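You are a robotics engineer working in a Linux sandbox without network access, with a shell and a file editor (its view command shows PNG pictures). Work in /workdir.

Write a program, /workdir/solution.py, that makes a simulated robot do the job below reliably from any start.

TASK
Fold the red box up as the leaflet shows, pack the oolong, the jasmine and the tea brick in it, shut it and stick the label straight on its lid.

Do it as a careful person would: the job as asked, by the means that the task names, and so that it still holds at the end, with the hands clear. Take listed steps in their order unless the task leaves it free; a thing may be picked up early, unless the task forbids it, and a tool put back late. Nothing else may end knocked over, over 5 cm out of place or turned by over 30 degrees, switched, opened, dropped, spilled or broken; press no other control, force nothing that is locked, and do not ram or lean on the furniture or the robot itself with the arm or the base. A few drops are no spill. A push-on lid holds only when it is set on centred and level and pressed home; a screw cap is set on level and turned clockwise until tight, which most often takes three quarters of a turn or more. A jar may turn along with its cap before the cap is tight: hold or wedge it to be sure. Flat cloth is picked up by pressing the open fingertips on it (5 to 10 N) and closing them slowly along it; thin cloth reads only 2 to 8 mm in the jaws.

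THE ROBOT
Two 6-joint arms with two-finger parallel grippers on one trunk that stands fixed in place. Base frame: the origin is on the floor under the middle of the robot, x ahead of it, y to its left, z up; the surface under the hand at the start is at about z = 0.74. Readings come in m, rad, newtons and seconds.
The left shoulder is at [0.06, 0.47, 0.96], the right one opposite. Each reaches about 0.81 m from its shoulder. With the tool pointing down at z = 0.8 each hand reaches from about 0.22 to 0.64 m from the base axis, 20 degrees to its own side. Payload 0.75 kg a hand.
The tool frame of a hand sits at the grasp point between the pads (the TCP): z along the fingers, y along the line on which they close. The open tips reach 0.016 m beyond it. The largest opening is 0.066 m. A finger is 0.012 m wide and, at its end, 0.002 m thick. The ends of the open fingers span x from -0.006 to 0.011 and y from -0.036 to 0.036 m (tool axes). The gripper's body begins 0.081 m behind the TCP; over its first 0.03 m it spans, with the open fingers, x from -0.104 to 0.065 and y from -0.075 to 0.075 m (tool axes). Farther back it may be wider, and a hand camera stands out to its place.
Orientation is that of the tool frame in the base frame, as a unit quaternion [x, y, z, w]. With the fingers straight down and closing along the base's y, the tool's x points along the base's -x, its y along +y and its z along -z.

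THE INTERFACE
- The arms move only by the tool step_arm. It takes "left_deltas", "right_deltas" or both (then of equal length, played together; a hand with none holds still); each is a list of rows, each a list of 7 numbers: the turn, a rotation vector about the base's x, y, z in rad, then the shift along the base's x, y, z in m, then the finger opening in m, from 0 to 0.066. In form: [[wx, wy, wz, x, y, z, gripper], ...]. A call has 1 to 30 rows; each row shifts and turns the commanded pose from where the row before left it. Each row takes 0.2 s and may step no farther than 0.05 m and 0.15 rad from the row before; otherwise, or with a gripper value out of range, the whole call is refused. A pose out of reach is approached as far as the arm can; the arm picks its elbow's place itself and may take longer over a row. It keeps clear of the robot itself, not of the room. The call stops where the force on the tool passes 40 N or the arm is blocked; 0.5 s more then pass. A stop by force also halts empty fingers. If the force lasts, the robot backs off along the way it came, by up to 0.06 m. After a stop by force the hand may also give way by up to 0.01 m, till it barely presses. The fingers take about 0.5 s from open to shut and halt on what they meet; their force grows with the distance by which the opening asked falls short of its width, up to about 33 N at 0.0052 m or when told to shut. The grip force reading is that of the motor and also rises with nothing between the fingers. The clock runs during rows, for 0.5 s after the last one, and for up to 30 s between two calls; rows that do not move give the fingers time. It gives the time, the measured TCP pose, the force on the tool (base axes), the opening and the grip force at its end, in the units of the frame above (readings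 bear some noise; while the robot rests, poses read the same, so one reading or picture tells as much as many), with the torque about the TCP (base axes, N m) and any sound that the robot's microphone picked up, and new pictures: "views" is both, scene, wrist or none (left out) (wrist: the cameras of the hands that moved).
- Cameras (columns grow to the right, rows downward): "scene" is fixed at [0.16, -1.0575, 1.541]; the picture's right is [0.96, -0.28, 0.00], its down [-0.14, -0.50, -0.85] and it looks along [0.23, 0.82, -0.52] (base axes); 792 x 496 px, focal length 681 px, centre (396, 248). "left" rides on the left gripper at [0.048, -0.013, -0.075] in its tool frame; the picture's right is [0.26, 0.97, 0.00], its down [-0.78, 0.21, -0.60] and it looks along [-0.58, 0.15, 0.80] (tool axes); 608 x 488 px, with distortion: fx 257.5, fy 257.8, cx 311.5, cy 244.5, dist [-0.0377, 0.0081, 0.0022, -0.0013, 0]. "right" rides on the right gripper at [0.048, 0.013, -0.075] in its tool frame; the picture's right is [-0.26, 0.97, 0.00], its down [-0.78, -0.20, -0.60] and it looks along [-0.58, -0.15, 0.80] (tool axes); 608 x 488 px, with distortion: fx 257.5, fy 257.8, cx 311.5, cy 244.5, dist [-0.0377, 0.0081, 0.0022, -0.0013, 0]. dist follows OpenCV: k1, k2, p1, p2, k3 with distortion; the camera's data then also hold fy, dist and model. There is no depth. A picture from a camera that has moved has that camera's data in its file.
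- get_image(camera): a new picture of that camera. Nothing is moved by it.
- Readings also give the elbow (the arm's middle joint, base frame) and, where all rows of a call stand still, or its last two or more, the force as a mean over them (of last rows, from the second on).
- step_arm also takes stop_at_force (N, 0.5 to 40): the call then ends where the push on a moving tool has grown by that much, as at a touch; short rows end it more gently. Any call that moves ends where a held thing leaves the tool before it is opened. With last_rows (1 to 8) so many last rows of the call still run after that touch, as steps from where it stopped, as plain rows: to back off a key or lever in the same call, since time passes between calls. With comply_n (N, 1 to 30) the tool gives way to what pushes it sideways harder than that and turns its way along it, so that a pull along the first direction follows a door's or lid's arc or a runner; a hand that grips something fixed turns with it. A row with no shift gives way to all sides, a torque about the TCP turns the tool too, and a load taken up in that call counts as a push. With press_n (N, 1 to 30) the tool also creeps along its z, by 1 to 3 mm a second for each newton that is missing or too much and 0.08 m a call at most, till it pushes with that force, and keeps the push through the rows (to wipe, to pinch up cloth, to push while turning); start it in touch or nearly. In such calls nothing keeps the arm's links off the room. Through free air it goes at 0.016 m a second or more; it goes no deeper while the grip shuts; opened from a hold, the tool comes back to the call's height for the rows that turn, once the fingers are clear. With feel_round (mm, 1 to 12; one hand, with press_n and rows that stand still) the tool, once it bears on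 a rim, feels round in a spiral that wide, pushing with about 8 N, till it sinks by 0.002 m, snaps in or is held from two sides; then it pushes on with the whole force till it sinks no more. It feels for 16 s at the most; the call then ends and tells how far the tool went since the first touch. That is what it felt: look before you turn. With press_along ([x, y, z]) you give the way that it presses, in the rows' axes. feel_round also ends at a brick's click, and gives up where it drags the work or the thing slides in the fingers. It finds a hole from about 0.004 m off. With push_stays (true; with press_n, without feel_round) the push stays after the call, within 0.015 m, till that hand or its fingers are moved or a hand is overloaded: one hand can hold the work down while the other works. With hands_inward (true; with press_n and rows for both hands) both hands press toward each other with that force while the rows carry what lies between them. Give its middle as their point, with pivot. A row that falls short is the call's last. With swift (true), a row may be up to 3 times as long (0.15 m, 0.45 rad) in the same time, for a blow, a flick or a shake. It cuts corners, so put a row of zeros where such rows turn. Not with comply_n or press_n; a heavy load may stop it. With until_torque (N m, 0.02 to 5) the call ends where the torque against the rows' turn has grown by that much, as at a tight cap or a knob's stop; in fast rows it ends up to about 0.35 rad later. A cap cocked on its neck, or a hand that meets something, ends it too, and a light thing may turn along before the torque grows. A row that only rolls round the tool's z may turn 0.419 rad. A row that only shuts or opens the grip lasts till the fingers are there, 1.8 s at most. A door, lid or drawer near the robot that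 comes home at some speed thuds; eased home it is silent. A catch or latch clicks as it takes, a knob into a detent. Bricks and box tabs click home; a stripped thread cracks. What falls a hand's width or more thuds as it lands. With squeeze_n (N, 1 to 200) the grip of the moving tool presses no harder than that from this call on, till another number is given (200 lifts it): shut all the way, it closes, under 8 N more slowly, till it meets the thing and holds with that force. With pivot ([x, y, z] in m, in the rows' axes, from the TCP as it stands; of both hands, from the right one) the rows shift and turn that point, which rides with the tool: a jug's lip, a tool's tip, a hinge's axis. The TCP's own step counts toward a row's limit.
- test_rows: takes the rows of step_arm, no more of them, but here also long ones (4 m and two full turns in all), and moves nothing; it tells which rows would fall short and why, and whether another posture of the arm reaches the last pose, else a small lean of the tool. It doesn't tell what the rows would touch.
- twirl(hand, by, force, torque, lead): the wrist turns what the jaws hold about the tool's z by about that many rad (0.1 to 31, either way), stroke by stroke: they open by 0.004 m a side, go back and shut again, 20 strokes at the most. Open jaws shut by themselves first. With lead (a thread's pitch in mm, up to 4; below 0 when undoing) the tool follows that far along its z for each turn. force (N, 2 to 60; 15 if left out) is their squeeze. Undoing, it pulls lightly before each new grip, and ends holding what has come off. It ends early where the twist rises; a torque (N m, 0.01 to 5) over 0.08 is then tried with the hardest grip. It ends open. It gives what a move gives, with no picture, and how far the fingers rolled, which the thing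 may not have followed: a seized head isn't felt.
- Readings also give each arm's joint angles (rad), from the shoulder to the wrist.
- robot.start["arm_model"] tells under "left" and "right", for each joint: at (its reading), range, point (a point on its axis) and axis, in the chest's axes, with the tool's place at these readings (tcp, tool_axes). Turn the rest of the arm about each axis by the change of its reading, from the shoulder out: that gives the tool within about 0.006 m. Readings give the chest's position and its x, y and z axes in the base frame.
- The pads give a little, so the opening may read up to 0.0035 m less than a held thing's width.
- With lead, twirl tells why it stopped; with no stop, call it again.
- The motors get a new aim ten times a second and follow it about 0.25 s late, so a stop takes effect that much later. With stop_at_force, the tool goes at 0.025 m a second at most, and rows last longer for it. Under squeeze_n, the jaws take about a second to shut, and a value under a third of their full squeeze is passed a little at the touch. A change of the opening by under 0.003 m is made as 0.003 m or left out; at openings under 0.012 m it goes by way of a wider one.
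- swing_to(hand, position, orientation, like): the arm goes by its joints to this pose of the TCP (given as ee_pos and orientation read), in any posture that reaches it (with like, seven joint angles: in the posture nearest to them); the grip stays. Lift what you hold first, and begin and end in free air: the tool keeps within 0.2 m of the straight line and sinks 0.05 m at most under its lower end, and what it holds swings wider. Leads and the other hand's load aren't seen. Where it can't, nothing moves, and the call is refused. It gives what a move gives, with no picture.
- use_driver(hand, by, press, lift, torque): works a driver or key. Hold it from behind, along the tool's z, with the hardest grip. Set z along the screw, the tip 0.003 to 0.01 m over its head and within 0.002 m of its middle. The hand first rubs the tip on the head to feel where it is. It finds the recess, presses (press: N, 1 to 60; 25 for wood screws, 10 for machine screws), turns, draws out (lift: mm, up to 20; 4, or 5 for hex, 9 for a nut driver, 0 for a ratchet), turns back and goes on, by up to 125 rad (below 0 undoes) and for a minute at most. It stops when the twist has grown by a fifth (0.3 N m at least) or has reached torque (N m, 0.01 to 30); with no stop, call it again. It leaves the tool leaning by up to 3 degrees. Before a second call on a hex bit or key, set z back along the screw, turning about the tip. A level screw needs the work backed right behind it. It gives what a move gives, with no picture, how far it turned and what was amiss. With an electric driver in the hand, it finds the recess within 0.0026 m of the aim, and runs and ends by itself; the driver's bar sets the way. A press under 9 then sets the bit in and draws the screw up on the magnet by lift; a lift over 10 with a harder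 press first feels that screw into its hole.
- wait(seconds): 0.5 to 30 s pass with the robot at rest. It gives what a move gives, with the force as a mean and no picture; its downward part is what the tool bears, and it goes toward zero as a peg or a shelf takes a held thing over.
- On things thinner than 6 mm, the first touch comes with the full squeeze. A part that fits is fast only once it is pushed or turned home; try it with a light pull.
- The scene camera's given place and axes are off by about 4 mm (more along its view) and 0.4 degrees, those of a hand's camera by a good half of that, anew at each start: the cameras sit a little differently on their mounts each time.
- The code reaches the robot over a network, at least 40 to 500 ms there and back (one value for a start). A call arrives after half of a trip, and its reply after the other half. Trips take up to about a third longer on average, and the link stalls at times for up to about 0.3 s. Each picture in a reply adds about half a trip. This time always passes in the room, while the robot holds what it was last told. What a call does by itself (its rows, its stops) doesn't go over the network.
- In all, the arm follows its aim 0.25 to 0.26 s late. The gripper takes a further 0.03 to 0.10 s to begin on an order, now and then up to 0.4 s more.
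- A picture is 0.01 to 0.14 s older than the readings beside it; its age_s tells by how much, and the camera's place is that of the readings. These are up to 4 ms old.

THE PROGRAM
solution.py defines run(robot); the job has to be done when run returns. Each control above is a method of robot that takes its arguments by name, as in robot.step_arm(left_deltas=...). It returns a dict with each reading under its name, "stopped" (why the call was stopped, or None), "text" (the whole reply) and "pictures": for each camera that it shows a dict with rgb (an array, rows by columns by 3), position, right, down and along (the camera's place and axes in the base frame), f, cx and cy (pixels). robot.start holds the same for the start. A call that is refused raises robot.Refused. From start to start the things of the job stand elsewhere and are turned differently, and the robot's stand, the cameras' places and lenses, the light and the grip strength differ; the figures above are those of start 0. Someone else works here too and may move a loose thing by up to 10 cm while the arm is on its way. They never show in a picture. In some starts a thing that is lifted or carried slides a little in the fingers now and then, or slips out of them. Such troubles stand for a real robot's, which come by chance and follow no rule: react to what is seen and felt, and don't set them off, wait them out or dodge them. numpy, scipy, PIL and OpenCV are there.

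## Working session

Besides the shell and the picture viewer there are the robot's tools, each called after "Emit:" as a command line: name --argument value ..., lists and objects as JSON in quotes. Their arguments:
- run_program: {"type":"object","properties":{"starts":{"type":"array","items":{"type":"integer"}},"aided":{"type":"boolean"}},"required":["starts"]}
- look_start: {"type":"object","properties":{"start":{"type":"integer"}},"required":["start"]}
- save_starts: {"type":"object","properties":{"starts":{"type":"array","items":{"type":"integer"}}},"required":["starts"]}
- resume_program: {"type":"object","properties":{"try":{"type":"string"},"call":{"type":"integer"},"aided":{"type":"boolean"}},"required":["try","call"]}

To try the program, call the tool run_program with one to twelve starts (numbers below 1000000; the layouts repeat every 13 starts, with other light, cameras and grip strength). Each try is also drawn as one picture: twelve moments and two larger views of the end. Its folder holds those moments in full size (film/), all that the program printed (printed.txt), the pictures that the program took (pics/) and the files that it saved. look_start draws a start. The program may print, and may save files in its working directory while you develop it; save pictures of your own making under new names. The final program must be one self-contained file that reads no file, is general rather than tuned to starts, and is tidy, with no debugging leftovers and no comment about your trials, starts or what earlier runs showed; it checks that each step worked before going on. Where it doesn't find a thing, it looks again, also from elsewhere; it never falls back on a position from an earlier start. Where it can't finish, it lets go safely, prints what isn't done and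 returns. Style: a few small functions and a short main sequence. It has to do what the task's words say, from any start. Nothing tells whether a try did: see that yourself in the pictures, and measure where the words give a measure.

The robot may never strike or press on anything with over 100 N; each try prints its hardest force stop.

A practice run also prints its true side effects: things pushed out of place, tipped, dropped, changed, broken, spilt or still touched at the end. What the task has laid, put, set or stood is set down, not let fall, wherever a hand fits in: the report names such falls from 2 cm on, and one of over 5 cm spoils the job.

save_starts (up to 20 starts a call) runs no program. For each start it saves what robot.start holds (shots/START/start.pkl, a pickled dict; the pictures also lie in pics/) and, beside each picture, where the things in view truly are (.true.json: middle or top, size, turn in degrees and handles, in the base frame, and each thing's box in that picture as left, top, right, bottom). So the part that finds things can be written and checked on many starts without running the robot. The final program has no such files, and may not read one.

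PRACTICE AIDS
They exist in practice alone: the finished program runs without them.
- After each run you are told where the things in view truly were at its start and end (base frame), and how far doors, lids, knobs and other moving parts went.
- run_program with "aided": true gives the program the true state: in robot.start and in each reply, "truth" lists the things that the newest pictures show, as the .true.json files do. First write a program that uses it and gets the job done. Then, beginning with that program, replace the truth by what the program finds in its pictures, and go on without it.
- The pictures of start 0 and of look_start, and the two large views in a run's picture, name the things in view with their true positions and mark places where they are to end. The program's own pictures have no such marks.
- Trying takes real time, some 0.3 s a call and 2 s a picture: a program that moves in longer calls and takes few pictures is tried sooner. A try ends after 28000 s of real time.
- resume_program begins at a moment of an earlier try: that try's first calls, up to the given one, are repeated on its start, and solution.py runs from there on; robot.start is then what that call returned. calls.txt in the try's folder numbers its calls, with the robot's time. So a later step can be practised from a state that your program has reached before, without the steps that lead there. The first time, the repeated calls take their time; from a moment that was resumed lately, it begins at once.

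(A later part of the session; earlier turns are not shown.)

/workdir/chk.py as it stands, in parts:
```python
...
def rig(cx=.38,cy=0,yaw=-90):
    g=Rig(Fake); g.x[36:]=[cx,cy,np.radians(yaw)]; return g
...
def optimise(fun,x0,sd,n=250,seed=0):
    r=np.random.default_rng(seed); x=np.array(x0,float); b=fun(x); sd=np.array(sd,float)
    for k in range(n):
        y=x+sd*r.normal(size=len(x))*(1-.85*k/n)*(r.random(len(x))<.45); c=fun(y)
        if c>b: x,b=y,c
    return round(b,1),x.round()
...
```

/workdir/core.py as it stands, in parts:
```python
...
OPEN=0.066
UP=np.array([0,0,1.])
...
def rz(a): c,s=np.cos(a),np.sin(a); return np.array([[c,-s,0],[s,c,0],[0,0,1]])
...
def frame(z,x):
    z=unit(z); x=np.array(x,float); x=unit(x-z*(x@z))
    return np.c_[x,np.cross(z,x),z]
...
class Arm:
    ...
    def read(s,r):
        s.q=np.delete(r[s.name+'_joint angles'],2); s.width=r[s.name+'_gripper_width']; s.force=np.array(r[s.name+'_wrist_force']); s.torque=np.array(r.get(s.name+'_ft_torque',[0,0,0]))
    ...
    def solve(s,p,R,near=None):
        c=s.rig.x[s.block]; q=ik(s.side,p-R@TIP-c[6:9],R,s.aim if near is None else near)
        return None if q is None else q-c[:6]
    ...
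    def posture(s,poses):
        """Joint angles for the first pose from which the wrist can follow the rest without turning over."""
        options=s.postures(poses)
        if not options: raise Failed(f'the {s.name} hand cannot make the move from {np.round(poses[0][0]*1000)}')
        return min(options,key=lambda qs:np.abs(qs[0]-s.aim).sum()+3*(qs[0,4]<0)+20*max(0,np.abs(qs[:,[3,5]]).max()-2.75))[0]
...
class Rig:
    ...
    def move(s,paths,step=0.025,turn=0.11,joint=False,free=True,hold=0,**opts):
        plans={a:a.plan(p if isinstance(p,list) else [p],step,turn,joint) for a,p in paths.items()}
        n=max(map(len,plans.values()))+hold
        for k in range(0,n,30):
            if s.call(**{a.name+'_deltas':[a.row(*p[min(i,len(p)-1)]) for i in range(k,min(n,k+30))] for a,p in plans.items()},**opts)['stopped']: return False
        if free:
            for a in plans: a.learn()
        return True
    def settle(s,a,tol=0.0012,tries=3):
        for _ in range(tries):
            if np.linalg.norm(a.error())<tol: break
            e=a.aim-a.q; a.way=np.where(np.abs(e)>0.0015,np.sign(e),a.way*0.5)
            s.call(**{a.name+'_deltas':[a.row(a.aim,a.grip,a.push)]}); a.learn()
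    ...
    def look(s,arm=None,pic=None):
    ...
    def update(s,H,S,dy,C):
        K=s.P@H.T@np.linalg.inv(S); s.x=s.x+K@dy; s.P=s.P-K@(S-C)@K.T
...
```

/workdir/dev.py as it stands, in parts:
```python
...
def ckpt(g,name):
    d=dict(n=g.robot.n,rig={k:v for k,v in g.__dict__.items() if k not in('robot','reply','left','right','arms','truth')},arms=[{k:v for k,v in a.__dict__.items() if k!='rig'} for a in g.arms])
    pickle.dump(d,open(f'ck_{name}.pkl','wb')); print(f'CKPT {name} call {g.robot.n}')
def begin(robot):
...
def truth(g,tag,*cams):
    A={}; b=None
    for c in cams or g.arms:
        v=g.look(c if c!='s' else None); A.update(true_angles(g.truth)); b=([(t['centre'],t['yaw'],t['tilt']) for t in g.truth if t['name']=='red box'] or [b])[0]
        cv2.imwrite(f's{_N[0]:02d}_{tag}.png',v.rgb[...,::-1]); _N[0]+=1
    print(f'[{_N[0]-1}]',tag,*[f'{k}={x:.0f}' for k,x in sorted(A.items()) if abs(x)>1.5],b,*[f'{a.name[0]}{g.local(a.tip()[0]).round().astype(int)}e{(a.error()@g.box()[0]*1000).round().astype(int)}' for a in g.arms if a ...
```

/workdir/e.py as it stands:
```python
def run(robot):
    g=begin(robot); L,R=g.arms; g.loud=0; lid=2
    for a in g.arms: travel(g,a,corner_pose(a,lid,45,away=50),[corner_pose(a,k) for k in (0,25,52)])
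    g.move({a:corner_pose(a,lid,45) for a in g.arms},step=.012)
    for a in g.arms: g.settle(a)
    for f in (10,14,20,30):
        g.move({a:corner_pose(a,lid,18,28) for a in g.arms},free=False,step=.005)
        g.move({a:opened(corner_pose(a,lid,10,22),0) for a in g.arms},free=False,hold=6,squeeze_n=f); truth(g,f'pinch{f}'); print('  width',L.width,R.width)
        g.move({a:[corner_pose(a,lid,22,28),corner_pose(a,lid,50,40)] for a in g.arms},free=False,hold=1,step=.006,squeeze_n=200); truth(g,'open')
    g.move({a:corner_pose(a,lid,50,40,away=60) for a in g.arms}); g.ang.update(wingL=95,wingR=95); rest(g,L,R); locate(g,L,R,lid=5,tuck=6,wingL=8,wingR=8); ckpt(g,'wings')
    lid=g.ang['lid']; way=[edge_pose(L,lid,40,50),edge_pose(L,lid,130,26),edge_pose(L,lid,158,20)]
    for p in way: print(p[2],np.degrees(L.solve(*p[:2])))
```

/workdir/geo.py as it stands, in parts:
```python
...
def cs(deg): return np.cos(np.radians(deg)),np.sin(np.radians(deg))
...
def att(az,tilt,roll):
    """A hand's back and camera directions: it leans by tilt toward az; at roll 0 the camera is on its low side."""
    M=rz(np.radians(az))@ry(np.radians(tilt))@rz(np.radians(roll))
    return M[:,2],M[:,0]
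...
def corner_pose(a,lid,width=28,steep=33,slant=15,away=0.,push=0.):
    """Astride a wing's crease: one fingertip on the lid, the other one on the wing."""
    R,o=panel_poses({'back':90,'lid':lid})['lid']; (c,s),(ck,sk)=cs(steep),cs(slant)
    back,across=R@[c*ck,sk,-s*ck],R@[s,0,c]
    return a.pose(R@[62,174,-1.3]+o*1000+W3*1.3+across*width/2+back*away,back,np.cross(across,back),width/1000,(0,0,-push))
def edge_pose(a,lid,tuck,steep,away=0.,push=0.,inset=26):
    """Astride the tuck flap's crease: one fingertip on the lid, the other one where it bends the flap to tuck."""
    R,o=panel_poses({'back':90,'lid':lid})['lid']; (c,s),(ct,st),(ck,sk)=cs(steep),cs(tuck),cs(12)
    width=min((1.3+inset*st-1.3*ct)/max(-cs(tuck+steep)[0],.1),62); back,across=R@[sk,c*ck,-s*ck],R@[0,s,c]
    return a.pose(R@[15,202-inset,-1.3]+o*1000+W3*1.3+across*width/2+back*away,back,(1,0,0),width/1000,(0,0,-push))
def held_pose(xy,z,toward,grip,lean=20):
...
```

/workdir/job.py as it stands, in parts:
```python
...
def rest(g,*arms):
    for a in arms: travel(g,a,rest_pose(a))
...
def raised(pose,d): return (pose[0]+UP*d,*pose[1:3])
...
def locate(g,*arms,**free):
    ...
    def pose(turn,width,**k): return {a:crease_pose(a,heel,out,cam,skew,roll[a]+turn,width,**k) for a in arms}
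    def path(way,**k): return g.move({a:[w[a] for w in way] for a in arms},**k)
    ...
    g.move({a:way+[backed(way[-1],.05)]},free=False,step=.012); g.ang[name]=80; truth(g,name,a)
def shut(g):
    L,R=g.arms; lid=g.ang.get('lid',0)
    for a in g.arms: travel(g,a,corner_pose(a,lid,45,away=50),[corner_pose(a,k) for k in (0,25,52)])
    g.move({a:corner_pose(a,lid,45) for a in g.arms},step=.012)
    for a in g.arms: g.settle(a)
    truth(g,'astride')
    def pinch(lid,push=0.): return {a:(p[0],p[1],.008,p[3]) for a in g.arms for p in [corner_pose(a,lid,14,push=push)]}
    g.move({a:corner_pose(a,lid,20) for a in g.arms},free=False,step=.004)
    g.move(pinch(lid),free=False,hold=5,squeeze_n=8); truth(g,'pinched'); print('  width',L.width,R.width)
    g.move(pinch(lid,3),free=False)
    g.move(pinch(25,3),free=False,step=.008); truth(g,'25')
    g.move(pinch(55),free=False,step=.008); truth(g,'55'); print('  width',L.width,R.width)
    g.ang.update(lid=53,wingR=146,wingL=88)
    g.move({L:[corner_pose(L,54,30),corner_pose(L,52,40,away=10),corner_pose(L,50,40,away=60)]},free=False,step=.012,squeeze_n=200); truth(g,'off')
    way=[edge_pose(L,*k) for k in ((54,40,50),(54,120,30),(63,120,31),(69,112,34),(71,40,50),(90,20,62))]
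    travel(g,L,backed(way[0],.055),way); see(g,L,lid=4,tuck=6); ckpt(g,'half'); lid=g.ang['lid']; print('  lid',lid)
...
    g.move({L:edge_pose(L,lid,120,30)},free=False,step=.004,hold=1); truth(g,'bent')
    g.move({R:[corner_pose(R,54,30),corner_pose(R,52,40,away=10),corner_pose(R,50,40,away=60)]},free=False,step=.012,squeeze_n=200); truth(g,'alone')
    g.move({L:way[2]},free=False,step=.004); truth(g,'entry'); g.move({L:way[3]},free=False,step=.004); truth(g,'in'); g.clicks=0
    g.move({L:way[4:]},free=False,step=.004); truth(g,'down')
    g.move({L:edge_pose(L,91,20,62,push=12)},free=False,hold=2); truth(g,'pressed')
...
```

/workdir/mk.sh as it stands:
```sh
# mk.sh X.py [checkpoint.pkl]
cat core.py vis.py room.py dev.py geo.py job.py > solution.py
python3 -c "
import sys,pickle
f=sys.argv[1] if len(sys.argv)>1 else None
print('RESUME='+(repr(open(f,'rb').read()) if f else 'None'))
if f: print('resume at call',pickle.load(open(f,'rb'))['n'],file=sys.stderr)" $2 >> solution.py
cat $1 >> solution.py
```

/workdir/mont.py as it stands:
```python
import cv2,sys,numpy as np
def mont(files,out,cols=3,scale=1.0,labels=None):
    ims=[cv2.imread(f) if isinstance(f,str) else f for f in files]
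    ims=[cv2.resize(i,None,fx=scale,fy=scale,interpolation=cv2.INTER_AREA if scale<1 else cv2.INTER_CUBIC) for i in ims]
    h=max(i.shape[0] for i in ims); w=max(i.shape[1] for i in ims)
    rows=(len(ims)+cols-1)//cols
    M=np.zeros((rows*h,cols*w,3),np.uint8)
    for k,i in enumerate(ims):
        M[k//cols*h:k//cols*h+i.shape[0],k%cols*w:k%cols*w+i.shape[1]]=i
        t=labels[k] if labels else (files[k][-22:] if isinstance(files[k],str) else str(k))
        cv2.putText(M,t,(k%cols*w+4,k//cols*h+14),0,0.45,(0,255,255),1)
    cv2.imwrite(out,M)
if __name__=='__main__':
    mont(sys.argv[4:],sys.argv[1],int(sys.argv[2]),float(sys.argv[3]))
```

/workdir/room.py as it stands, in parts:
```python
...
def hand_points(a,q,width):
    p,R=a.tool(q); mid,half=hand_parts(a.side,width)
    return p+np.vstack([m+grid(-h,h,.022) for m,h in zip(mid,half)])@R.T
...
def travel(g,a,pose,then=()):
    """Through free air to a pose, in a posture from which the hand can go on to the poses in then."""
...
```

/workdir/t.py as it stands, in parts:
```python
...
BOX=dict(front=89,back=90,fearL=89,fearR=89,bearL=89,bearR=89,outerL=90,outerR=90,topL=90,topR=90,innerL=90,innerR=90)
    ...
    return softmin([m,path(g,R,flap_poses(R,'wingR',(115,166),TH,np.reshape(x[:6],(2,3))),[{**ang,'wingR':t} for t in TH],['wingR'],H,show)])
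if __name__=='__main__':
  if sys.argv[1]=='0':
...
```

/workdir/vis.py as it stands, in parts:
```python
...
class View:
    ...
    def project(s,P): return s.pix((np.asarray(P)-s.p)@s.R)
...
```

Emit:
resume_program --try "050_start7" --call 503 --aided true

```text
start 7: the program crashed; ended at 1018 s after 37 calls; force stops 0; side effects: none; picture: runs/054_start7/film.png
truly, at the start (base frame, m): red box middle [0.358, -0.025, 0.741], turned -88.0 degrees; oolong middle [0.382, 0.275, 0.758], turned -54.0 degrees; red box inside top [0.362, -0.025, 0.743], turned -88.0 degrees; jasmine middle [0.301, 0.354, 0.758], turned 36.0 degrees; tea brick middle [0.54, 0.345, 0.751], turned 130.0 degrees; label middle [0.579, -0.317, 0.815], turned -82.0 degrees; red box front wall middle [0.281, -0.029, 0.741], turned to 0.0 degrees (shut 90.0, open 0.0); red box right outer wall middle [0.363, -0.144, 0.741], turned to -0.0 degrees (shut 90.0, open 0.0); red box right front ear middle [0.287, -0.141, 0.741], turned to -0.0 degrees (shut 90.0, open 0.0); red box back wall middle [0.435, -0.022, 0.741], turned to -0.0 degrees (shut 90.0, open 0.0); red box right wall top middle [0.364, -0.173, 0.741], turned to -0.0 degrees (shut 90.0, open 0.0); red box right back ear middle [0.438, -0.134, 0.741], turned to 0.0 degrees (shut 90.0, open 0.0); red box right inner wall middle [0.365, -0.201, 0.741], turned to 0.0 degrees (shut 90.0, open 0.0); red box left outer wall middle [0.353, 0.094, 0.741], turned to -0.0 degrees (shut 90.0, open 0.0); red box left front ear middle [0.278, 0.084, 0.741], turned to -0.0 degrees (shut 90.0, open 0.0); red box lid middle [0.51, -0.019, 0.741], turned to -0.0 degrees (shut 90.0, open 0.0)
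truly, at the end (base frame, m): red box middle [0.379, 0.023, 0.741], turned -89.0 degrees; oolong middle [0.405, 0.023, 0.761], turned 132.0 degrees; red box inside top [0.383, 0.023, 0.743], turned -89.0 degrees; jasmine middle [0.374, 0.064, 0.761], turned -144.0 degrees; tea brick middle [0.381, -0.022, 0.754], turned -180.0 degrees; label middle [0.579, -0.317, 0.815], turned -82.0 degrees; red box right lid wing middle [0.412, -0.055, 0.843], turned to 101.9 degrees (shut 90.0, open 0.0); red box right wall top middle [0.381, -0.067, 0.792], turned to 91.9 degrees (shut 90.0, open 0.0); red box left lid wing middle [0.409, 0.101, 0.843], turned to 102.7 degrees (shut 90.0, open 0.0); red box left wall top middle [0.377, 0.113, 0.792], turned to 92.3 degrees (shut 90.0, open 0.0); red box right outer wall middle [0.381, -0.071, 0.767], turned to 89.4 degrees (shut 90.0, open 0.0); red box right inner wall middle [0.381, -0.064, 0.768], turned to 87.3 degrees (shut 90.0, open 0.0); red box left outer wall middle [0.377, 0.116, 0.767], turned to 89.4 degrees (shut 90.0, open 0.0); red box left inner wall middle [0.377, 0.109, 0.768], turned to 86.9 degrees (shut 90.0, open 0.0); red box tuck flap middle [0.405, 0.023, 0.897], turned to 74.3 degrees (shut 90.0, open 0.0); red box lid middle [0.428, 0.024, 0.842], turned to 1.5 degrees (shut 90.0, open 0.0)
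truly, parts that move: red box front wall turns from 90 (shut) to 0 (open) degrees: 0 at the start, 0 to 0 on the way, 0 at the end; red box right outer wall turns from 90 (shut) to 0 (open) degrees: -0 at the start, -0 to 89.4 on the way, 89.4 at the end; red box right front ear turns from 90 (shut) to 0 (open) degrees: -0 at the start, -0 to -0 on the way, -0 at the end; red box back wall turns from 90 (shut) to 0 (open) degrees: -0 at the start, -0 to 90.3 on the way, 90.2 at the end; red box right wall top turns from 90 (shut) to 0 (open) degrees: -0 at the start, -0 to 92.5 on the way, 91.9 at the end; red box right back ear turns from 90 (shut) to 0 (open) degrees: 0 at the start, 0 to 89.4 on the way, 89.4 at the end; red box right inner wall turns from 90 (shut) to 0 (open) degrees: 0 at the start, 0 to 87.3 on the way, 87.3 at the end; red box left outer wall turns from 90 (shut) to 0 (open) degrees: -0 at the start, -0 to 89.5 on the way, 89.4 at the end
[1] pinch10 bearL=89 bearR=89 innerL=86 innerR=87 lid=2 outerL=90 outerR=89 topL=93 topR=92 tuck=74 wingL=168 wingR=169 ([0.379, 0.023, 0.742], -88.0, 0) l[-63  46 120]e[ 1  0 -4]
  width 0.0089 0.0091
[3] open bearL=89 bearR=89 innerR=87 lid=3 outerR=89 topL=93 topR=92 tuck=74 wingL=93 wingR=94 ([0.379, 0.022, 0.741], -89.0, 0)
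[5] pinch14 bearL=89 bearR=89 innerL=86 innerR=87 lid=3 topL=93 topR=92 tuck=74 wingL=172 wingR=170 ([0.381, 0.021, 0.742], -88.0, 0) l[-65  47 118]e[-1  1 -5] r[ 66  48 120]e[ 2  2 -4]
  width 0.0076 0.0085
[7] open bearL=89 bearR=89 innerR=87 lid=2 outerR=89 topL=93 topR=92 tuck=74 wingL=99 wingR=99 ([0.378, 0.021, 0.741], -89.0, 0)
[9] pinch20 bearL=89 bearR=89 innerL=87 lid=3 outerL=89 topL=92 topR=92 tuck=74 wingL=172 wingR=171 ([0.38, 0.022, 0.742], -88.0, 0) l[-67  47 118]e[-3  1 -6]
  width 0.0073 0.0081
[11] open bearL=89 bearR=89 innerR=87 lid=3 outerR=89 topL=92 topR=92 tuck=74 wingL=102 wingR=101 ([0.379, 0.022, 0.741], -89.0, 0)
[13] pinch30 bearL=89 bearR=89 innerL=87 lid=3 outerL=89 topL=92 topR=92 tuck=74 wingL=172 wingR=170 ([0.382, 0.023, 0.742], -88.0, 0) l[-68  49 117]e[-4  3 -7]
  width 0.0067 0.0082
[15] open bearL=89 bearR=89 innerL=87 innerR=87 lid=2 outerR=89 topL=92 topR=92 tuck=74 wingL=103 wingR=102 ([0.379, 0.023, 0.741], -89.0, 0)
   locate 0.57 [(323, 0.8), (207, 0.5)] lid=3/2 tuck=71/74 wingL=104/103 wingR=108/102 [-1.   1.8  6.8]
CKPT wings call 540
AttributeError: 'NoneType' object has no attribute 'degrees'

The above exception was the direct cause of the following exception:

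Traceback (most recent call last):
  File "solution.py", line 847, in run
    for p in way: print(p[2],np.degrees(L.solve(*p[:2])))
                             ~~~~~~~~~~^^^^^^^^^^^^^^^^^
TypeError: loop of ufunc does not support argument 0 of type NoneType which has no callable degrees method
```

```bash
cd /workdir
python3 - <<'E'
s=open('job.py').read(); s=s[:s.index('def shut(g):')]
s+='''def crease_lid(g):
    """Pinch both wings flat, so that they stay in, and by them fold the lid most of the way down and back."""
    lid=g.ang.get('lid',0)
    def both(*k,**kw): return {a:corner_pose(a,*k,**kw) for a in g.arms}
    def pinch(lid,push=0.): return {a:(p[0],p[1],0.,p[3]) for a,p in both(lid,10,22,push=push).items()}
    for a in g.arms: travel(g,a,corner_pose(a,lid,45,away=50),[corner_pose(a,k,10,22) for k in (0,35,70)])
    g.move(both(lid,45),step=.012)
    for a in g.arms: g.settle(a)
    g.move(both(lid,18,28),free=False,step=.005)
    g.move(pinch(lid),free=False,hold=6,squeeze_n=10); print('  width',*[a.width for a in g.arms])
    g.move(pinch(lid,2.5),free=False); g.move(pinch(25,2.5),free=False,step=.008); truth(g,'25')
    g.move({a:[pinch(k)[a] for k in (48,72)] for a in g.arms},free=False,step=.008); truth(g,'72')
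    g.move({a:[pinch(k)[a] for k in (50,31)] for a in g.arms},free=False,step=.008); truth(g,'31')
    g.move({a:[corner_pose(a,31,22,28),corner_pose(a,30,44,38),corner_pose(a,28,48,38,away=60)] for a in g.arms},free=False,step=.01,squeeze_n=200)
    g.ang.update(lid=30,wingL=94,wingR=94); rest(g,*g.arms); locate(g,*g.arms,lid=8,tuck=6,wingL=6,wingR=6); truth(g,'creased')
def shut(g):
    L,R=g.arms; lid=g.ang['lid']
    def go(*way,**k): g.move({L:[edge_pose(L,*w) for w in way]},free=False,step=.005,**k)
    travel(g,L,edge_pose(L,lid,40,50,55),[edge_pose(L,*k) for k in ((lid,120,30),(69,112,34),(90,20,62))])
    g.move({L:edge_pose(L,lid,40,50)},step=.012); g.settle(L); truth(g,'astride')
    go((lid+3,122,30),hold=1); truth(g,'bent')
    go((45,122,30),(56,122,30)); g.ang.update(lid=54,tuck=120); locate(g,R,lid=5,tuck=8); truth(g,'56')
    go((63,120,31)); truth(g,'entry'); go((69,112,34)); truth(g,'in'); g.ang.update(lid=68,tuck=110); locate(g,R,lid=5,tuck=8); g.clicks=0
    go((71,40,50),(90,20,62)); truth(g,'down')
    go((91,20,62,0,12),hold=2); truth(g,'pressed')
    g.move({L:edge_pose(L,90,20,62,away=60)},free=False); g.ang.update(lid=90,tuck=90,wingL=90,wingR=90); truth(g,'free')
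'''
open('job.py','w').write(s)
open('e.py','w').write('''def run(robot):
    g=begin(robot); L,R=g.arms; g.loud=0
    crease_lid(g); ckpt(g,'creased'); shut(g); rest(g,L,R); locate(g,L,R,lid=6); truth(g,'end'); ckpt(g,'shut')
''')
E
cat > t2.py <<'E'
exec(open('t.py').read().split("if __name__")[0])
g=rig(.38,.03); L,R=g.arms
def A(l,t=78,w=95): return {**BOX,'wingL':w,'wingR':w,'lid':l,'tuck':t}
W=((26,40,50,55),(26,40,50),(30,122,30),(56,122,30),(69,112,34),(71,40,50),(90,20,62))
for a in g.arms:
  path(g,a,[edge_pose(a,*k) for k in W],[A(k[0],max(k[1],74)) for k in W],['lid','tuck'],{},True)
  path(g,a,[corner_pose(a,k,10,22) for k in (0,35,72)],[A(k,74,168) for k in (0,35,72)],['lid','wingL','wingR'],{},True)
E
python3 t2.py; sh mk.sh e.py runs/050_start7/ck_flaps.pkl
```

```text
   l [ 42  47  44  25  98 -44] floor/rail:57 back/rail:60 front/rail:60
   l [ 44  46  55  25  88 -46] lid/f2+:33 tuck/f2+:36 floor/rail:57
   l [ 50  35  76   9  61 -44] tuck/f2-:27 lid/f2-:27 wingL/cam:54
   l [ 62  28  98 -30  34  -9] tuck/f2-:27 lid/f2-:27 front/f0-:39
   l [ 66  30 104 -56  31  17] front/f0-:17 tuck/f2-:30 lid/f2-:30
   l [ 63  29 100 -24  32 -11] front/f0-:31 lid/f2+:33 tuck/f2+:36
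   l [ 66  32 104 -45  28  11] front/f2+:32 floor/rail:33 lid/f2+:36
   joints 2
   l [22 47 85 79 80 48] tuck/f2+:16 wingL/f2+:17 lid/f2+:18
   l [ 27  35 107  87  60   7] tuck/f2+:16 wingL/f2+:17 lid/f2+:18
   l [ 33  33 124 120  51 -55] outerL/f2+:12 topL/f2+:12 tuck/f2+:16
   joints 31
   r [28 51 77 82 76 54] tuck/f2-:16 wingR/f2-:17 lid/f2-:18
   r [34 38 99 90 56 12] tuck/f2-:16 wingR/f2-:17 lid/f2-:18
   r [ 41  36 116 125  46 -52] outerR/f2-:12 topR/f2-:12 tuck/f2-:16
   joints 25resume at call 503
```

```bash
cd /workdir && sed -i 's/cs(steep),cs(tuck),cs(12)/cs(steep),cs(tuck),cs(np.interp(lid,(25,60),(24,10)))/' geo.py && python3 t2.py | head -8; sh mk.sh e.py runs/050_start7/ck_flaps.pkl
```

```text
   l [ 38  37  65  33  83 -53] floor/rail:57 back/rail:60 front/rail:60
   l [ 41  40  70  34  75 -54] lid/f2+:29 tuck/f2+:35 wingL/cam:49
   l [ 47  30  85  20  49 -54] lid/f2+:26 tuck/f2-:27 wingL/cam:44
   l [ 62  28  98 -30  34  -8] tuck/f2-:27 lid/f2-:27 front/f0-:39
   l [ 67  31 102 -53  34  15] front/f0-:17 tuck/f2-:30 lid/f2-:30
   l [ 63  30  98 -24  35 -11] front/f0-:31 lid/f2+:34 tuck/f2+:36
   l [ 66  33 102 -44  31   9] front/f2+:32 floor/rail:33 lid/f2+:36
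   joints 19resume at call 503
```

Emit:
resume_program --try "050_start7" --call 503 --aided true

```text
start 7: the program ran to its end; ended at 1035 s after 60 calls; force stops 0; side effects: none; picture: runs/055_start7/film.png
truly, at the start (base frame, m): red box middle [0.358, -0.025, 0.741], turned -88.0 degrees; oolong middle [0.382, 0.275, 0.758], turned -54.0 degrees; red box inside top [0.362, -0.025, 0.743], turned -88.0 degrees; jasmine middle [0.301, 0.354, 0.758], turned 36.0 degrees; tea brick middle [0.54, 0.345, 0.751], turned 130.0 degrees; label middle [0.579, -0.317, 0.815], turned -82.0 degrees; red box front wall middle [0.281, -0.029, 0.741], turned to 0.0 degrees (shut 90.0, open 0.0); red box right outer wall middle [0.363, -0.144, 0.741], turned to -0.0 degrees (shut 90.0, open 0.0); red box right front ear middle [0.287, -0.141, 0.741], turned to -0.0 degrees (shut 90.0, open 0.0); red box back wall middle [0.435, -0.022, 0.741], turned to -0.0 degrees (shut 90.0, open 0.0); red box right wall top middle [0.364, -0.173, 0.741], turned to -0.0 degrees (shut 90.0, open 0.0); red box right back ear middle [0.438, -0.134, 0.741], turned to 0.0 degrees (shut 90.0, open 0.0); red box right inner wall middle [0.365, -0.201, 0.741], turned to 0.0 degrees (shut 90.0, open 0.0); red box left outer wall middle [0.353, 0.094, 0.741], turned to -0.0 degrees (shut 90.0, open 0.0); red box left front ear middle [0.278, 0.084, 0.741], turned to -0.0 degrees (shut 90.0, open 0.0); red box lid middle [0.51, -0.019, 0.741], turned to -0.0 degrees (shut 90.0, open 0.0)
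truly, at the end (base frame, m): red box middle [0.391, 0.04, 0.741], turned -91.0 degrees; oolong middle [0.414, 0.039, 0.761], turned 131.0 degrees; jasmine middle [0.384, 0.083, 0.761], turned -144.0 degrees; tea brick middle [0.389, -0.008, 0.754], turned 179.0 degrees; label middle [0.579, -0.317, 0.815], turned -82.0 degrees; red box left lid wing middle [0.394, 0.119, 0.815], turned to 99.0 degrees (shut 90.0, open 0.0); red box left wall top middle [0.392, 0.13, 0.792], turned to 92.7 degrees (shut 90.0, open 0.0); red box left outer wall middle [0.392, 0.134, 0.767], turned to 89.5 degrees (shut 90.0, open 0.0); red box right lid wing middle [0.392, -0.038, 0.815], turned to 102.0 degrees (shut 90.0, open 0.0); red box left inner wall middle [0.392, 0.127, 0.767], turned to 86.5 degrees (shut 90.0, open 0.0); red box right wall top middle [0.39, -0.05, 0.792], turned to 92.3 degrees (shut 90.0, open 0.0); red box tuck flap middle [0.35, 0.041, 0.853], turned to 67.3 degrees (shut 90.0, open 0.0); red box right outer wall middle [0.39, -0.053, 0.767], turned to 89.5 degrees (shut 90.0, open 0.0); red box lid middle [0.406, 0.04, 0.827], turned to 45.5 degrees (shut 90.0, open 0.0); red box front wall middle [0.34, 0.041, 0.767], turned to 90.7 degrees (shut 90.0, open 0.0); red box back wall middle [0.442, 0.04, 0.767], turned to 90.6 degrees (shut 90.0, open 0.0)
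truly, parts that move: red box front wall turns from 90 (shut) to 0 (open) degrees: 0 at the start, 0 to 91.5 on the way, 90.7 at the end; red box right outer wall turns from 90 (shut) to 0 (open) degrees: -0 at the start, -0 to 89.5 on the way, 89.5 at the end; red box right front ear turns from 90 (shut) to 0 (open) degrees: -0 at the start, -0 to 89.4 on the way, 89.4 at the end; red box back wall turns from 90 (shut) to 0 (open) degrees: -0 at the start, -0 to 91.6 on the way, 90.6 at the end; red box right wall top turns from 90 (shut) to 0 (open) degrees: -0 at the start, -0 to 92.5 on the way, 92.3 at the end; red box right back ear turns from 90 (shut) to 0 (open) degrees: 0 at the start, 0 to 0 on the way, 0 at the end; red box right inner wall turns from 90 (shut) to 0 (open) degrees: 0 at the start, 0 to 86.7 on the way, 86.7 at the end; red box left outer wall turns from 90 (shut) to 0 (open) degrees: -0 at the start, -0 to 89.5 on the way, 89.5 at the end
  width 0.0096 0.009
[1] 25 back=92 innerL=86 innerR=87 lid=26 outerL=90 outerR=90 topL=93 topR=92 tuck=74 wingL=166 wingR=167 ([0.378, 0.027, 0.741], -89.0, 0) l[-64  18 111]e[ 0  0 -4] r[ 64  16 115]e[ 0 -3 -1]
[3] 72 fearL=89 fearR=89 innerL=86 innerR=87 lid=69 outerL=90 outerR=90 topL=93 topR=92 wingL=167 wingR=170 ([0.379, 0.028, 0.744], -88.0, 2) l[-64 -16  75]e[0 2 4] r[ 63 -18  76]e[-1 -1  6]
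[5] 31 back=91 innerL=86 innerR=87 lid=29 outerL=90 outerR=90 topL=93 topR=92 tuck=74 wingL=166 wingR=172 ([0.382, 0.026, 0.744], -87.0, 2) l[-64  13 111]e[0 1 0] r[ 65  15 115]e[1 4 3]
   locate 0.56 [(290, 0.7), (166, 0.7)] lid=33/30 tuck=72/74 wingL=94/99 wingR=94/102 [-1.2  1.1  7.6]
[7] creased innerL=86 innerR=87 lid=30 outerL=90 outerR=90 topL=93 topR=92 tuck=74 wingL=99 wingR=102 ([0.382, 0.026, 0.741], -87.0, 0)
CKPT creased call 529
[9] astride back=91 front=90 innerL=86 lid=35 outerL=90 topL=93 topR=92 tuck=74 wingL=99 wingR=102 ([0.382, 0.026, 0.741], -87.0, 0)
[11] bent back=91 front=90 innerL=86 lid=48 outerL=90 topL=93 topR=92 tuck=96 wingL=99 wingR=102 ([0.397, 0.025, 0.741], -89.0, 0) l[-13  -5 110]e[ 2 -1 -1]
   locate 0.68 [(143, 1.2)] lid=62/62 tuck=120/91 [-1.3  0.7 24. ]
[13] 56 back=92 front=90 innerL=86 lid=62 outerL=90 topL=93 topR=92 tuck=90 wingL=99 wingR=102 ([0.397, 0.025, 0.741], -89.0, 0) l[-15 -37  90]e[1 0 1]
[15] entry back=92 front=90 innerL=86 lid=68 outerL=90 topL=93 topR=92 tuck=90 wingL=99 wingR=102 ([0.409, 0.023, 0.741], -91.0, 0) l[-14 -27  79]e[ 1 -2  0]
[17] in back=92 front=90 innerL=86 lid=72 outerL=90 topL=93 topR=92 tuck=86 wingL=99 wingR=102 ([0.41, 0.023, 0.741], -91.0, 0) l[-13 -28  73]e[2 1 2]
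   locate 0.69 [(240, 0.7)] lid=74/72 tuck=110/86 [  0.2   0.6 -10.1]
[19] down back=92 front=91 innerL=86 lid=85 outerL=90 topL=93 topR=92 tuck=59 wingL=99 wingR=102 ([0.411, 0.022, 0.741], -92.0, 0) l[-11 -48  47]e[4 2 8]
[21] pressed back=92 front=92 innerL=86 lid=86 outerL=90 topL=93 topR=92 tuck=55 wingL=99 wingR=102 ([0.411, 0.023, 0.741], -92.0, 0) l[-11 -49  45]e[4 1 8]
[23] free back=91 front=91 innerL=86 lid=58 outerL=90 topL=93 topR=92 tuck=65 wingL=99 wingR=102 ([0.39, 0.038, 0.741], -89.0, 0) l[-27 -78  88]e[-1  0 -2]
   locate 0.57 [(170, 0.7), (90, 0.7)] lid=90/46 [-1.4  2.1  2.2]
[25] end front=91 innerL=86 lid=46 outerL=90 outerR=90 topL=93 topR=92 tuck=67 wingL=99 wingR=102 ([0.391, 0.04, 0.741], -91.0, 0)
CKPT shut call 563
```

```bash
cd /workdir
cat >> geo.py <<'E'
def stop_pose(a,gap=0.): return a.pose((-12,56+gap,26),*att(*STOP),0.)
STOP=(28,55,180)
E
cat > t2.py <<'E'
exec(open('t.py').read().split("if __name__")[0])
g=rig(.38,.03); L,R=g.arms
def A(l,t=78,w=95): return {**BOX,'wingL':w,'wingR':w,'lid':l,'tuck':t}
W=((26,40,50,55),(26,40,50),(30,122,30),(56,122,30),(69,112,34),(71,40,50),(90,20,62))
H={'hand':np.vstack([hand_points(L,L.posture([edge_pose(L,*k)]),.06) for k in W])}
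def f(x,show=False):
    global STOP; STOP=x
    return path(g,R,[stop_pose(R,25),stop_pose(R)],[A(28)]*2,['back'],H,show)+0.2*min(x[0],30)
for x0 in ([28,55,180],[28,55,90],[28,55,-90]):
    r=optimise(f,x0,[6,8,25],n=40); print(r); f(r[1],True)
E
python3 t2.py
```

```text
(np.float64(1.3), array([ 20.,  44., 136.]))
   r [ 39  67  43  48  63 133] lid/rail:11 outerR/d405:19 wingR/d405:20
   r [ 41  62  54  50  58 129] lid/rail:-2 wingR/d405:3 tuck/rail:6
   joints 1
(np.float64(2.7), array([ 20.,  49., 130.]))
   r [ 38  68  45  54  62 134] outerR/d405:15 topR/d405:16 lid/rail:16
   r [ 40  62  56  57  58 129] lid/f2-:1 wingR/d405:3 outerR/d405:9
   joints 1
(np.float64(2.5), array([  17.,   41., -125.]))
   r [40 67 42 44 61 40] outerR/rail:17 topR/rail:17 back/rail:19
   r [42 61 54 46 56 36] lid/f2-:2 wingR/rail:4 back/f2-:11
   joints 0
```

```bash
cd /workdir && sed -i 's/R@\[15,202-inset/R@[-12,202-inset/; s/a.pose((-12,56+gap,26)/a.pose((16,56+gap,30)/' geo.py && cat > t2.py <<'E'
exec(open('t.py').read().split("if __name__")[0])
g=rig(.385,.025); L,R=g.arms
def A(l,t=78,w=95): return {**BOX,'wingL':w,'wingR':w,'lid':l,'tuck':t}
W=((26,40,50,45),(26,40,50),(30,122,30),(56,122,30),(69,112,34),(71,40,50),(90,20,62))
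path(g,L,[edge_pose(L,*k) for k in W],[A(k[0],max(k[1],74)) for k in W],['lid','tuck'],{},True)
H={'hand':np.vstack([hand_points(L,L.posture([edge_pose(L,*k)]),.06) for k in W[1:]])}
def f(x,show=False):
    global STOP; STOP=x
    return path(g,R,[stop_pose(R,15),stop_pose(R)],[A(28)]*2,['back'],H,show)
for x0 in ([28,55,140],[28,55,-120]):
    r=optimise(f,x0,[6,8,25],n=40); print(r); f(r[1],True)
E
python3 t2.py
```

```text
   l [ 41  43  55  33  84 -49] floor/rail:57 back/rail:60 front/rail:60
   l [ 43  45  59  34  78 -50] lid/f2+:29 tuck/f2+:35 wingL/cam:43
   l [ 49  35  77  18  52 -50] lid/f2+:26 tuck/f2-:27 wingL/cam:39
   l [ 63  33  89 -28  38 -10] lid/f2-:27 tuck/f2-:27 front/f0-:39
   l [ 68  35  93 -49  37  11] front/f0-:17 lid/f2-:30 tuck/f2-:30
   l [ 64  35  89 -22  40 -12] front/f0-:31 lid/f2+:33 tuck/f2+:36
   l [ 67  37  93 -39  35   5] front/f2+:33 lid/f2+:36 floor/rail:38
   joints 13
(np.float64(2.0), array([25., 48., 91.]))
   r [  36   64   51 -127  -66  -13] lid/f2-:15 wingR/d405:22 back/f2-:25
   r [  37   61   57 -126  -63  -16] lid/f2-:2 back/f2-:12 wingR/d405:15
   joints 7
(np.float64(2.2), array([  23.,   53., -124.]))
   r [35 62 58 61 63 15] lid/f3-:5 wingR/cam:7 outerR/f4-:9
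   r [35 62 58 61 63 15] lid/f3-:5 wingR/cam:7 outerR/f4-:9
   joints 5
```

```bash
cd /workdir && sed -i 's/a.pose((16,56+gap,30)/a.pose((12,56.5+gap,38)/; s/^STOP=.*/STOP=(26,49,91)/' geo.py && python3 - <<'E'
s=open('job.py').read()
s=s.replace("both(lid,10,22,push=push)","both(lid,11.5,26,push=push)").replace("both(lid,18,28)","both(lid,19,29)").replace("squeeze_n=10); print('  width',*","squeeze_n=9); print('  width',*")
s=s.replace("    travel(g,L,edge_pose(L,lid,40,50,55)","    travel(g,R,raised(stop_pose(R,12),.04),[stop_pose(R)]); g.move({R:[stop_pose(R,10),stop_pose(R)]},step=.01); g.settle(R); truth(g,'stop')\n    travel(g,L,edge_pose(L,lid,40,50,45)")
s=s.replace("g.ang.update(lid=54,tuck=120); locate(g,R,lid=5,tuck=8); ","").replace("g.ang.update(lid=68,tuck=110); locate(g,R,lid=5,tuck=8); ","")
s=s.replace("    g.move({L:edge_pose(L,90,20,62,away=60)},free=False)","    g.move({L:edge_pose(L,90,20,62,away=60),R:[stop_pose(R,10),raised(stop_pose(R,12),.05)]},free=False)")
open('job.py','w').write(s)
E
sh mk.sh e.py runs/050_start7/ck_flaps.pkl
```

```text
resume at call 503
```

Emit:
resume_program --try "050_start7" --call 503 --aided true

```text
start 7: the program ran to its end; ended at 1054 s after 70 calls; force stops 0; side effects: none; picture: runs/056_start7/film.png
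truly, at the start (base frame, m): red box middle [0.358, -0.025, 0.741], turned -88.0 degrees; oolong middle [0.382, 0.275, 0.758], turned -54.0 degrees; red box inside top [0.362, -0.025, 0.743], turned -88.0 degrees; jasmine middle [0.301, 0.354, 0.758], turned 36.0 degrees; tea brick middle [0.54, 0.345, 0.751], turned 130.0 degrees; label middle [0.579, -0.317, 0.815], turned -82.0 degrees; red box front wall middle [0.281, -0.029, 0.741], turned to 0.0 degrees (shut 90.0, open 0.0); red box right outer wall middle [0.363, -0.144, 0.741], turned to -0.0 degrees (shut 90.0, open 0.0); red box right front ear middle [0.287, -0.141, 0.741], turned to -0.0 degrees (shut 90.0, open 0.0); red box back wall middle [0.435, -0.022, 0.741], turned to -0.0 degrees (shut 90.0, open 0.0); red box right wall top middle [0.364, -0.173, 0.741], turned to -0.0 degrees (shut 90.0, open 0.0); red box right back ear middle [0.438, -0.134, 0.741], turned to 0.0 degrees (shut 90.0, open 0.0); red box right inner wall middle [0.365, -0.201, 0.741], turned to 0.0 degrees (shut 90.0, open 0.0); red box left outer wall middle [0.353, 0.094, 0.741], turned to -0.0 degrees (shut 90.0, open 0.0); red box left front ear middle [0.278, 0.084, 0.741], turned to -0.0 degrees (shut 90.0, open 0.0); red box lid middle [0.51, -0.019, 0.741], turned to -0.0 degrees (shut 90.0, open 0.0)
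truly, at the end (base frame, m): label middle [0.579, -0.317, 0.815], turned -82.0 degrees; red box left wall top middle [0.365, 0.132, 0.792], turned to 92.6 degrees (shut 90.0, open 0.0); red box right wall top middle [0.365, -0.048, 0.792], turned to 92.2 degrees (shut 90.0, open 0.0); red box left outer wall middle [0.365, 0.136, 0.767], turned to 89.5 degrees (shut 90.0, open 0.0); red box left inner wall middle [0.365, 0.129, 0.767], turned to 86.6 degrees (shut 90.0, open 0.0); red box left lid wing middle [0.365, 0.122, 0.772], turned to 98.1 degrees (shut 90.0, open 0.0); red box right outer wall middle [0.365, -0.051, 0.767], turned to 89.5 degrees (shut 90.0, open 0.0); red box right inner wall middle [0.365, -0.044, 0.768], turned to 87.0 degrees (shut 90.0, open 0.0); red box right lid wing middle [0.365, -0.037, 0.772], turned to 98.9 degrees (shut 90.0, open 0.0); red box lid middle [0.365, 0.042, 0.79], turned to 90.8 degrees (shut 90.0, open 0.0); red box front wall middle [0.313, 0.042, 0.767], turned to 89.0 degrees (shut 90.0, open 0.0); red box back wall middle [0.416, 0.042, 0.767], turned to 91.5 degrees (shut 90.0, open 0.0); label feeder middle [0.638, -0.309, 0.777], turned -82.0 degrees
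truly, parts that move: red box front wall turns from 90 (shut) to 0 (open) degrees: 0 at the start, 0 to 89.6 on the way, 89 at the end; red box right outer wall turns from 90 (shut) to 0 (open) degrees: -0 at the start, -0 to 89.5 on the way, 89.5 at the end; red box right front ear turns from 90 (shut) to 0 (open) degrees: -0 at the start, -0 to 89.4 on the way, 89.4 at the end; red box back wall turns from 90 (shut) to 0 (open) degrees: -0 at the start, -0 to 91.5 on the way, 91.5 at the end; red box right wall top turns from 90 (shut) to 0 (open) degrees: -0 at the start, -0 to 92.5 on the way, 92.2 at the end; red box right back ear turns from 90 (shut) to 0 (open) degrees: 0 at the start, 0 to 89.4 on the way, 89.4 at the end; red box right inner wall turns from 90 (shut) to 0 (open) degrees: 0 at the start, 0 to 87 on the way, 87 at the end; red box left outer wall turns from 90 (shut) to 0 (open) degrees: -0 at the start, -0 to 89.5 on the way, 89.5 at the end
9, 0.026, 0.741], -89.0, 0) l[-65  17 114]e[ 0 -1 -1] r[ 65  16 114]e[ 1 -2 -1]
[3] 72 fearL=89 fearR=89 innerL=86 innerR=87 lid=70 outerL=90 outerR=90 topL=93 topR=92 wingL=164 wingR=165 ([0.382, 0.028, 0.743], -89.0, 2) l[-65 -16  75]e[0 2 4] r[ 63 -17  75]e[-1  1  4]
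[5] 31 innerL=86 innerR=87 lid=30 outerL=90 outerR=90 topL=93 topR=92 tuck=74 wingL=164 wingR=166 ([0.384, 0.028, 0.744], -89.0, 2) l[-66  15 114]e[-1  4  2] r[ 64  14 114]e[0 3 2]
   locate 0.58 [(310, 0.7), (162, 0.8)] lid=33/30 tuck=72/74 wingL=94/98 wingR=94/99 [-0.8  1.4 13.3]
[7] creased innerL=86 innerR=87 lid=30 outerL=90 outerR=90 topL=93 topR=92 tuck=74 wingL=98 wingR=99 ([0.383, 0.03, 0.741], -90.0, 0)
CKPT creased call 531
[9] stop back=91 bearR=89 front=90 innerL=86 innerR=87 lid=30 outerR=90 topR=92 tuck=74 wingL=98 wingR=99 ([0.38, 0.03, 0.741], -90.0, 0) r[13 56 38]e[ 1 -1  0]
[11] astride back=91 bearR=89 front=90 innerL=86 lid=34 outerL=90 outerR=90 topL=93 tuck=74 wingL=98 ([0.38, 0.03, 0.741], -90.0, 0) r[14 55 36]e[ 2 -2 -2]
[13] bent back=90 bearR=89 fearR=89 front=90 innerR=87 lid=43 outerR=89 tuck=126 wingL=98 wingR=99 ([0.382, 0.029, 0.741], -89.0, 0) l[ 13  -9 111]e[ 1 -5  0] r[15 56 34]e[ 3 -1 -4]
[15] 56 back=91 bearR=89 front=90 innerL=87 lid=55 outerR=90 topL=93 tuck=128 wingL=98 wingR=99 ([0.382, 0.031, 0.741], -89.0, 0) l[ 12 -21  92]e[0 0 3] r[15 56 35]e[ 3 -1 -3]
[17] entry back=91 bearR=89 front=90 innerL=87 lid=61 outerR=90 topL=93 tuck=128 wingL=98 wingR=99 ([0.382, 0.031, 0.741], -89.0, 0) l[ 12 -25  84]e[0 0 5] r[15 55 34]e[ 3 -1 -4]
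[19] in back=92 bearR=89 front=90 innerR=87 lid=67 outerR=90 topR=92 tuck=120 wingL=98 wingR=99 ([0.382, 0.031, 0.741], -89.0, 0) l[ 12 -30  74]e[0 0 4] r[14 54 34]e[ 2 -2 -4]
[21] down back=92 bearR=89 front=89 innerL=87 innerR=87 lid=88 outerR=90 topR=92 tuck=92 wingL=98 ([0.379, 0.032, 0.741], -90.0, 0) l[ 12 -48  43]e[0 2 5] r[14 54 34]e[ 2 -2 -4]
[23] pressed back=92 bearR=89 front=89 innerL=87 innerR=87 lid=91 outerR=90 topR=92 tuck=88 wingL=98 ([0.377, 0.033, 0.741], -90.0, 0) l[ 11 -51  38]e[-1 -2  1] r[14 54 34]e[ 2 -2 -4]
[25] free back=92 bearR=89 front=89 innerR=87 lid=91 outerR=90 topL=93 topR=92 tuck=89 wingL=98 ([0.365, 0.042, 0.741], -90.0, 0) l[ -1 -78  85]e[-2  0 -6] r[11 69 84]e[-1  0 -4]
   locate 0.71 [(199, 0.6), (124, 0.5)] lid=90/91 [-1.8  2.9  7.5]
[27] end front=89 innerL=87 innerR=87 lid=91 outerL=90 outerR=90 topL=93 topR=92 wingL=98 wingR=99 ([0.365, 0.042, 0.741], -90.0, 0)
CKPT shut call 573
```

```bash
cd /workdir
grep -n "SOUND" runs/056_start7/printed.txt; python3 - <<'E'
import json,glob
for f in sorted(glob.glob('shots/7/pics/*scene*.true.json')+glob.glob('shots/7/*scene*.true.json')):
    T=json.load(open(f)); T=T if isinstance(T,list) else T.get('things',T)
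    for t in T:
        if 'label' in t['name'] or 'leaf' in t['name']: print(t)
E
python3 mont.py v/a.png 3 0.9 runs/056_start7/s26*.png runs/056_start7/s27*.png runs/056_start7/film/11*
```

```text
{'name': 'label', 'centre': [0.579, -0.317, 0.815], 'size': [0.074, 0.046, 0.0], 'yaw': -82.0, 'tilt': 0, 'foot_top_z': [0.815, 0.816], 'box': [559, 349, 608, 388]}
```

View /workdir/v/a.png

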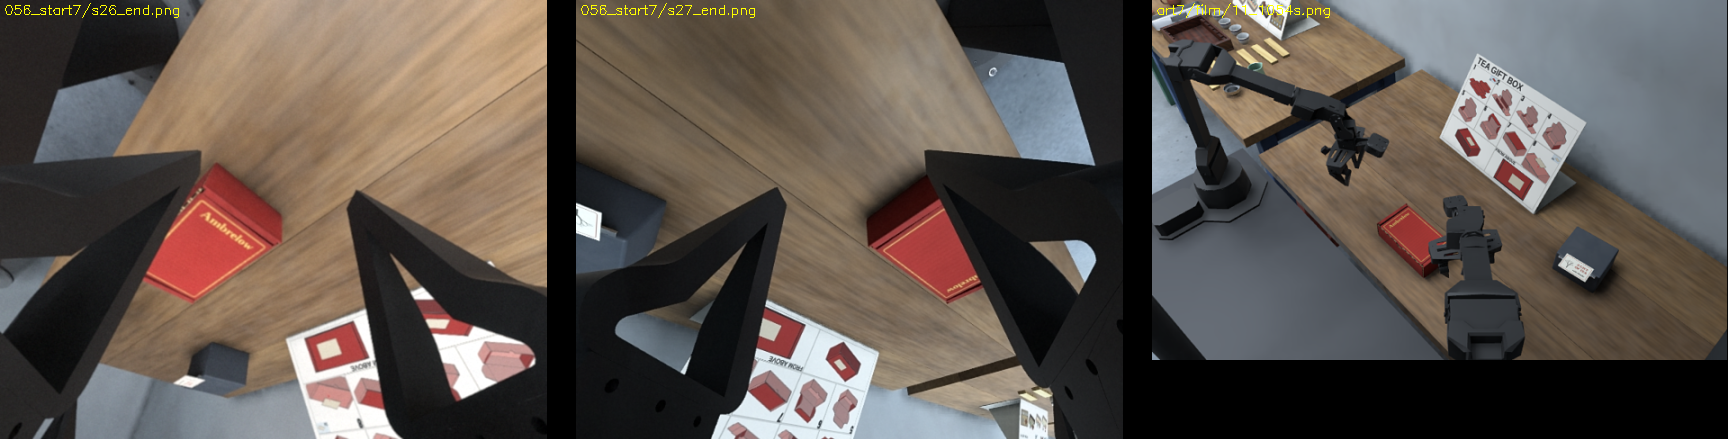

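```bash
cd /workdir && cat > e.py <<'E'
def run(robot):
    g=begin(robot); L,R=g.arms; g.loud=0
    x,y,yaw=g.label; M=rz(yaw); c=np.array([x,y,.815])
    def pose(d,pitch,grip,roll=0,side=0,up=0):
        cp,sp=cs(pitch); z=M@[0,cp,-sp]
        return c+M@[side,-.023,0]-z*d+UP*up,frame(z,M@[np.cos(roll),np.sin(roll)*sp,np.sin(roll)*cp]),grip
    for k,p in enumerate((pose(.06,70,OPEN,1.57),pose(.04,20,OPEN,1.57),pose(.03,15,.04,0))):
        print(R.solve(*p[:2]))
        travel(g,R,p); v=g.look(R); cv2.imwrite(f'lab{k}.png',v.rgb[...,::-1]); print([t for t in g.truth if 'label' in t['name']])
        print(v.project(c+np.array([[a*.037,b*.023,0] for a in (-1,1) for b in (-1,1)])@M.T))
E
sh mk.sh e.py runs/056_start7/ck_shut.pkl; python3 - <<'E'
import cv2
im=cv2.imread('/workdir/shots/7/pics/000_scene.png') if __import__('os').path.exists('/workdir/shots/7/pics/000_scene.png') else None
print(None if im is None else im.shape)
E
ls shots/7 shots/7/pics v
```

```text
(496, 792, 3)
shots/7:
pics
start.pkl

shots/7/pics:
000_left.json
000_left.png
000_left.true.json
000_right.json
000_right.png
000_right.true.json
000_scene.json
000_scene.png
000_scene.true.json

v:
a.png
b.png
r1.png
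r11.png
scenes.pngresume at call 573
```

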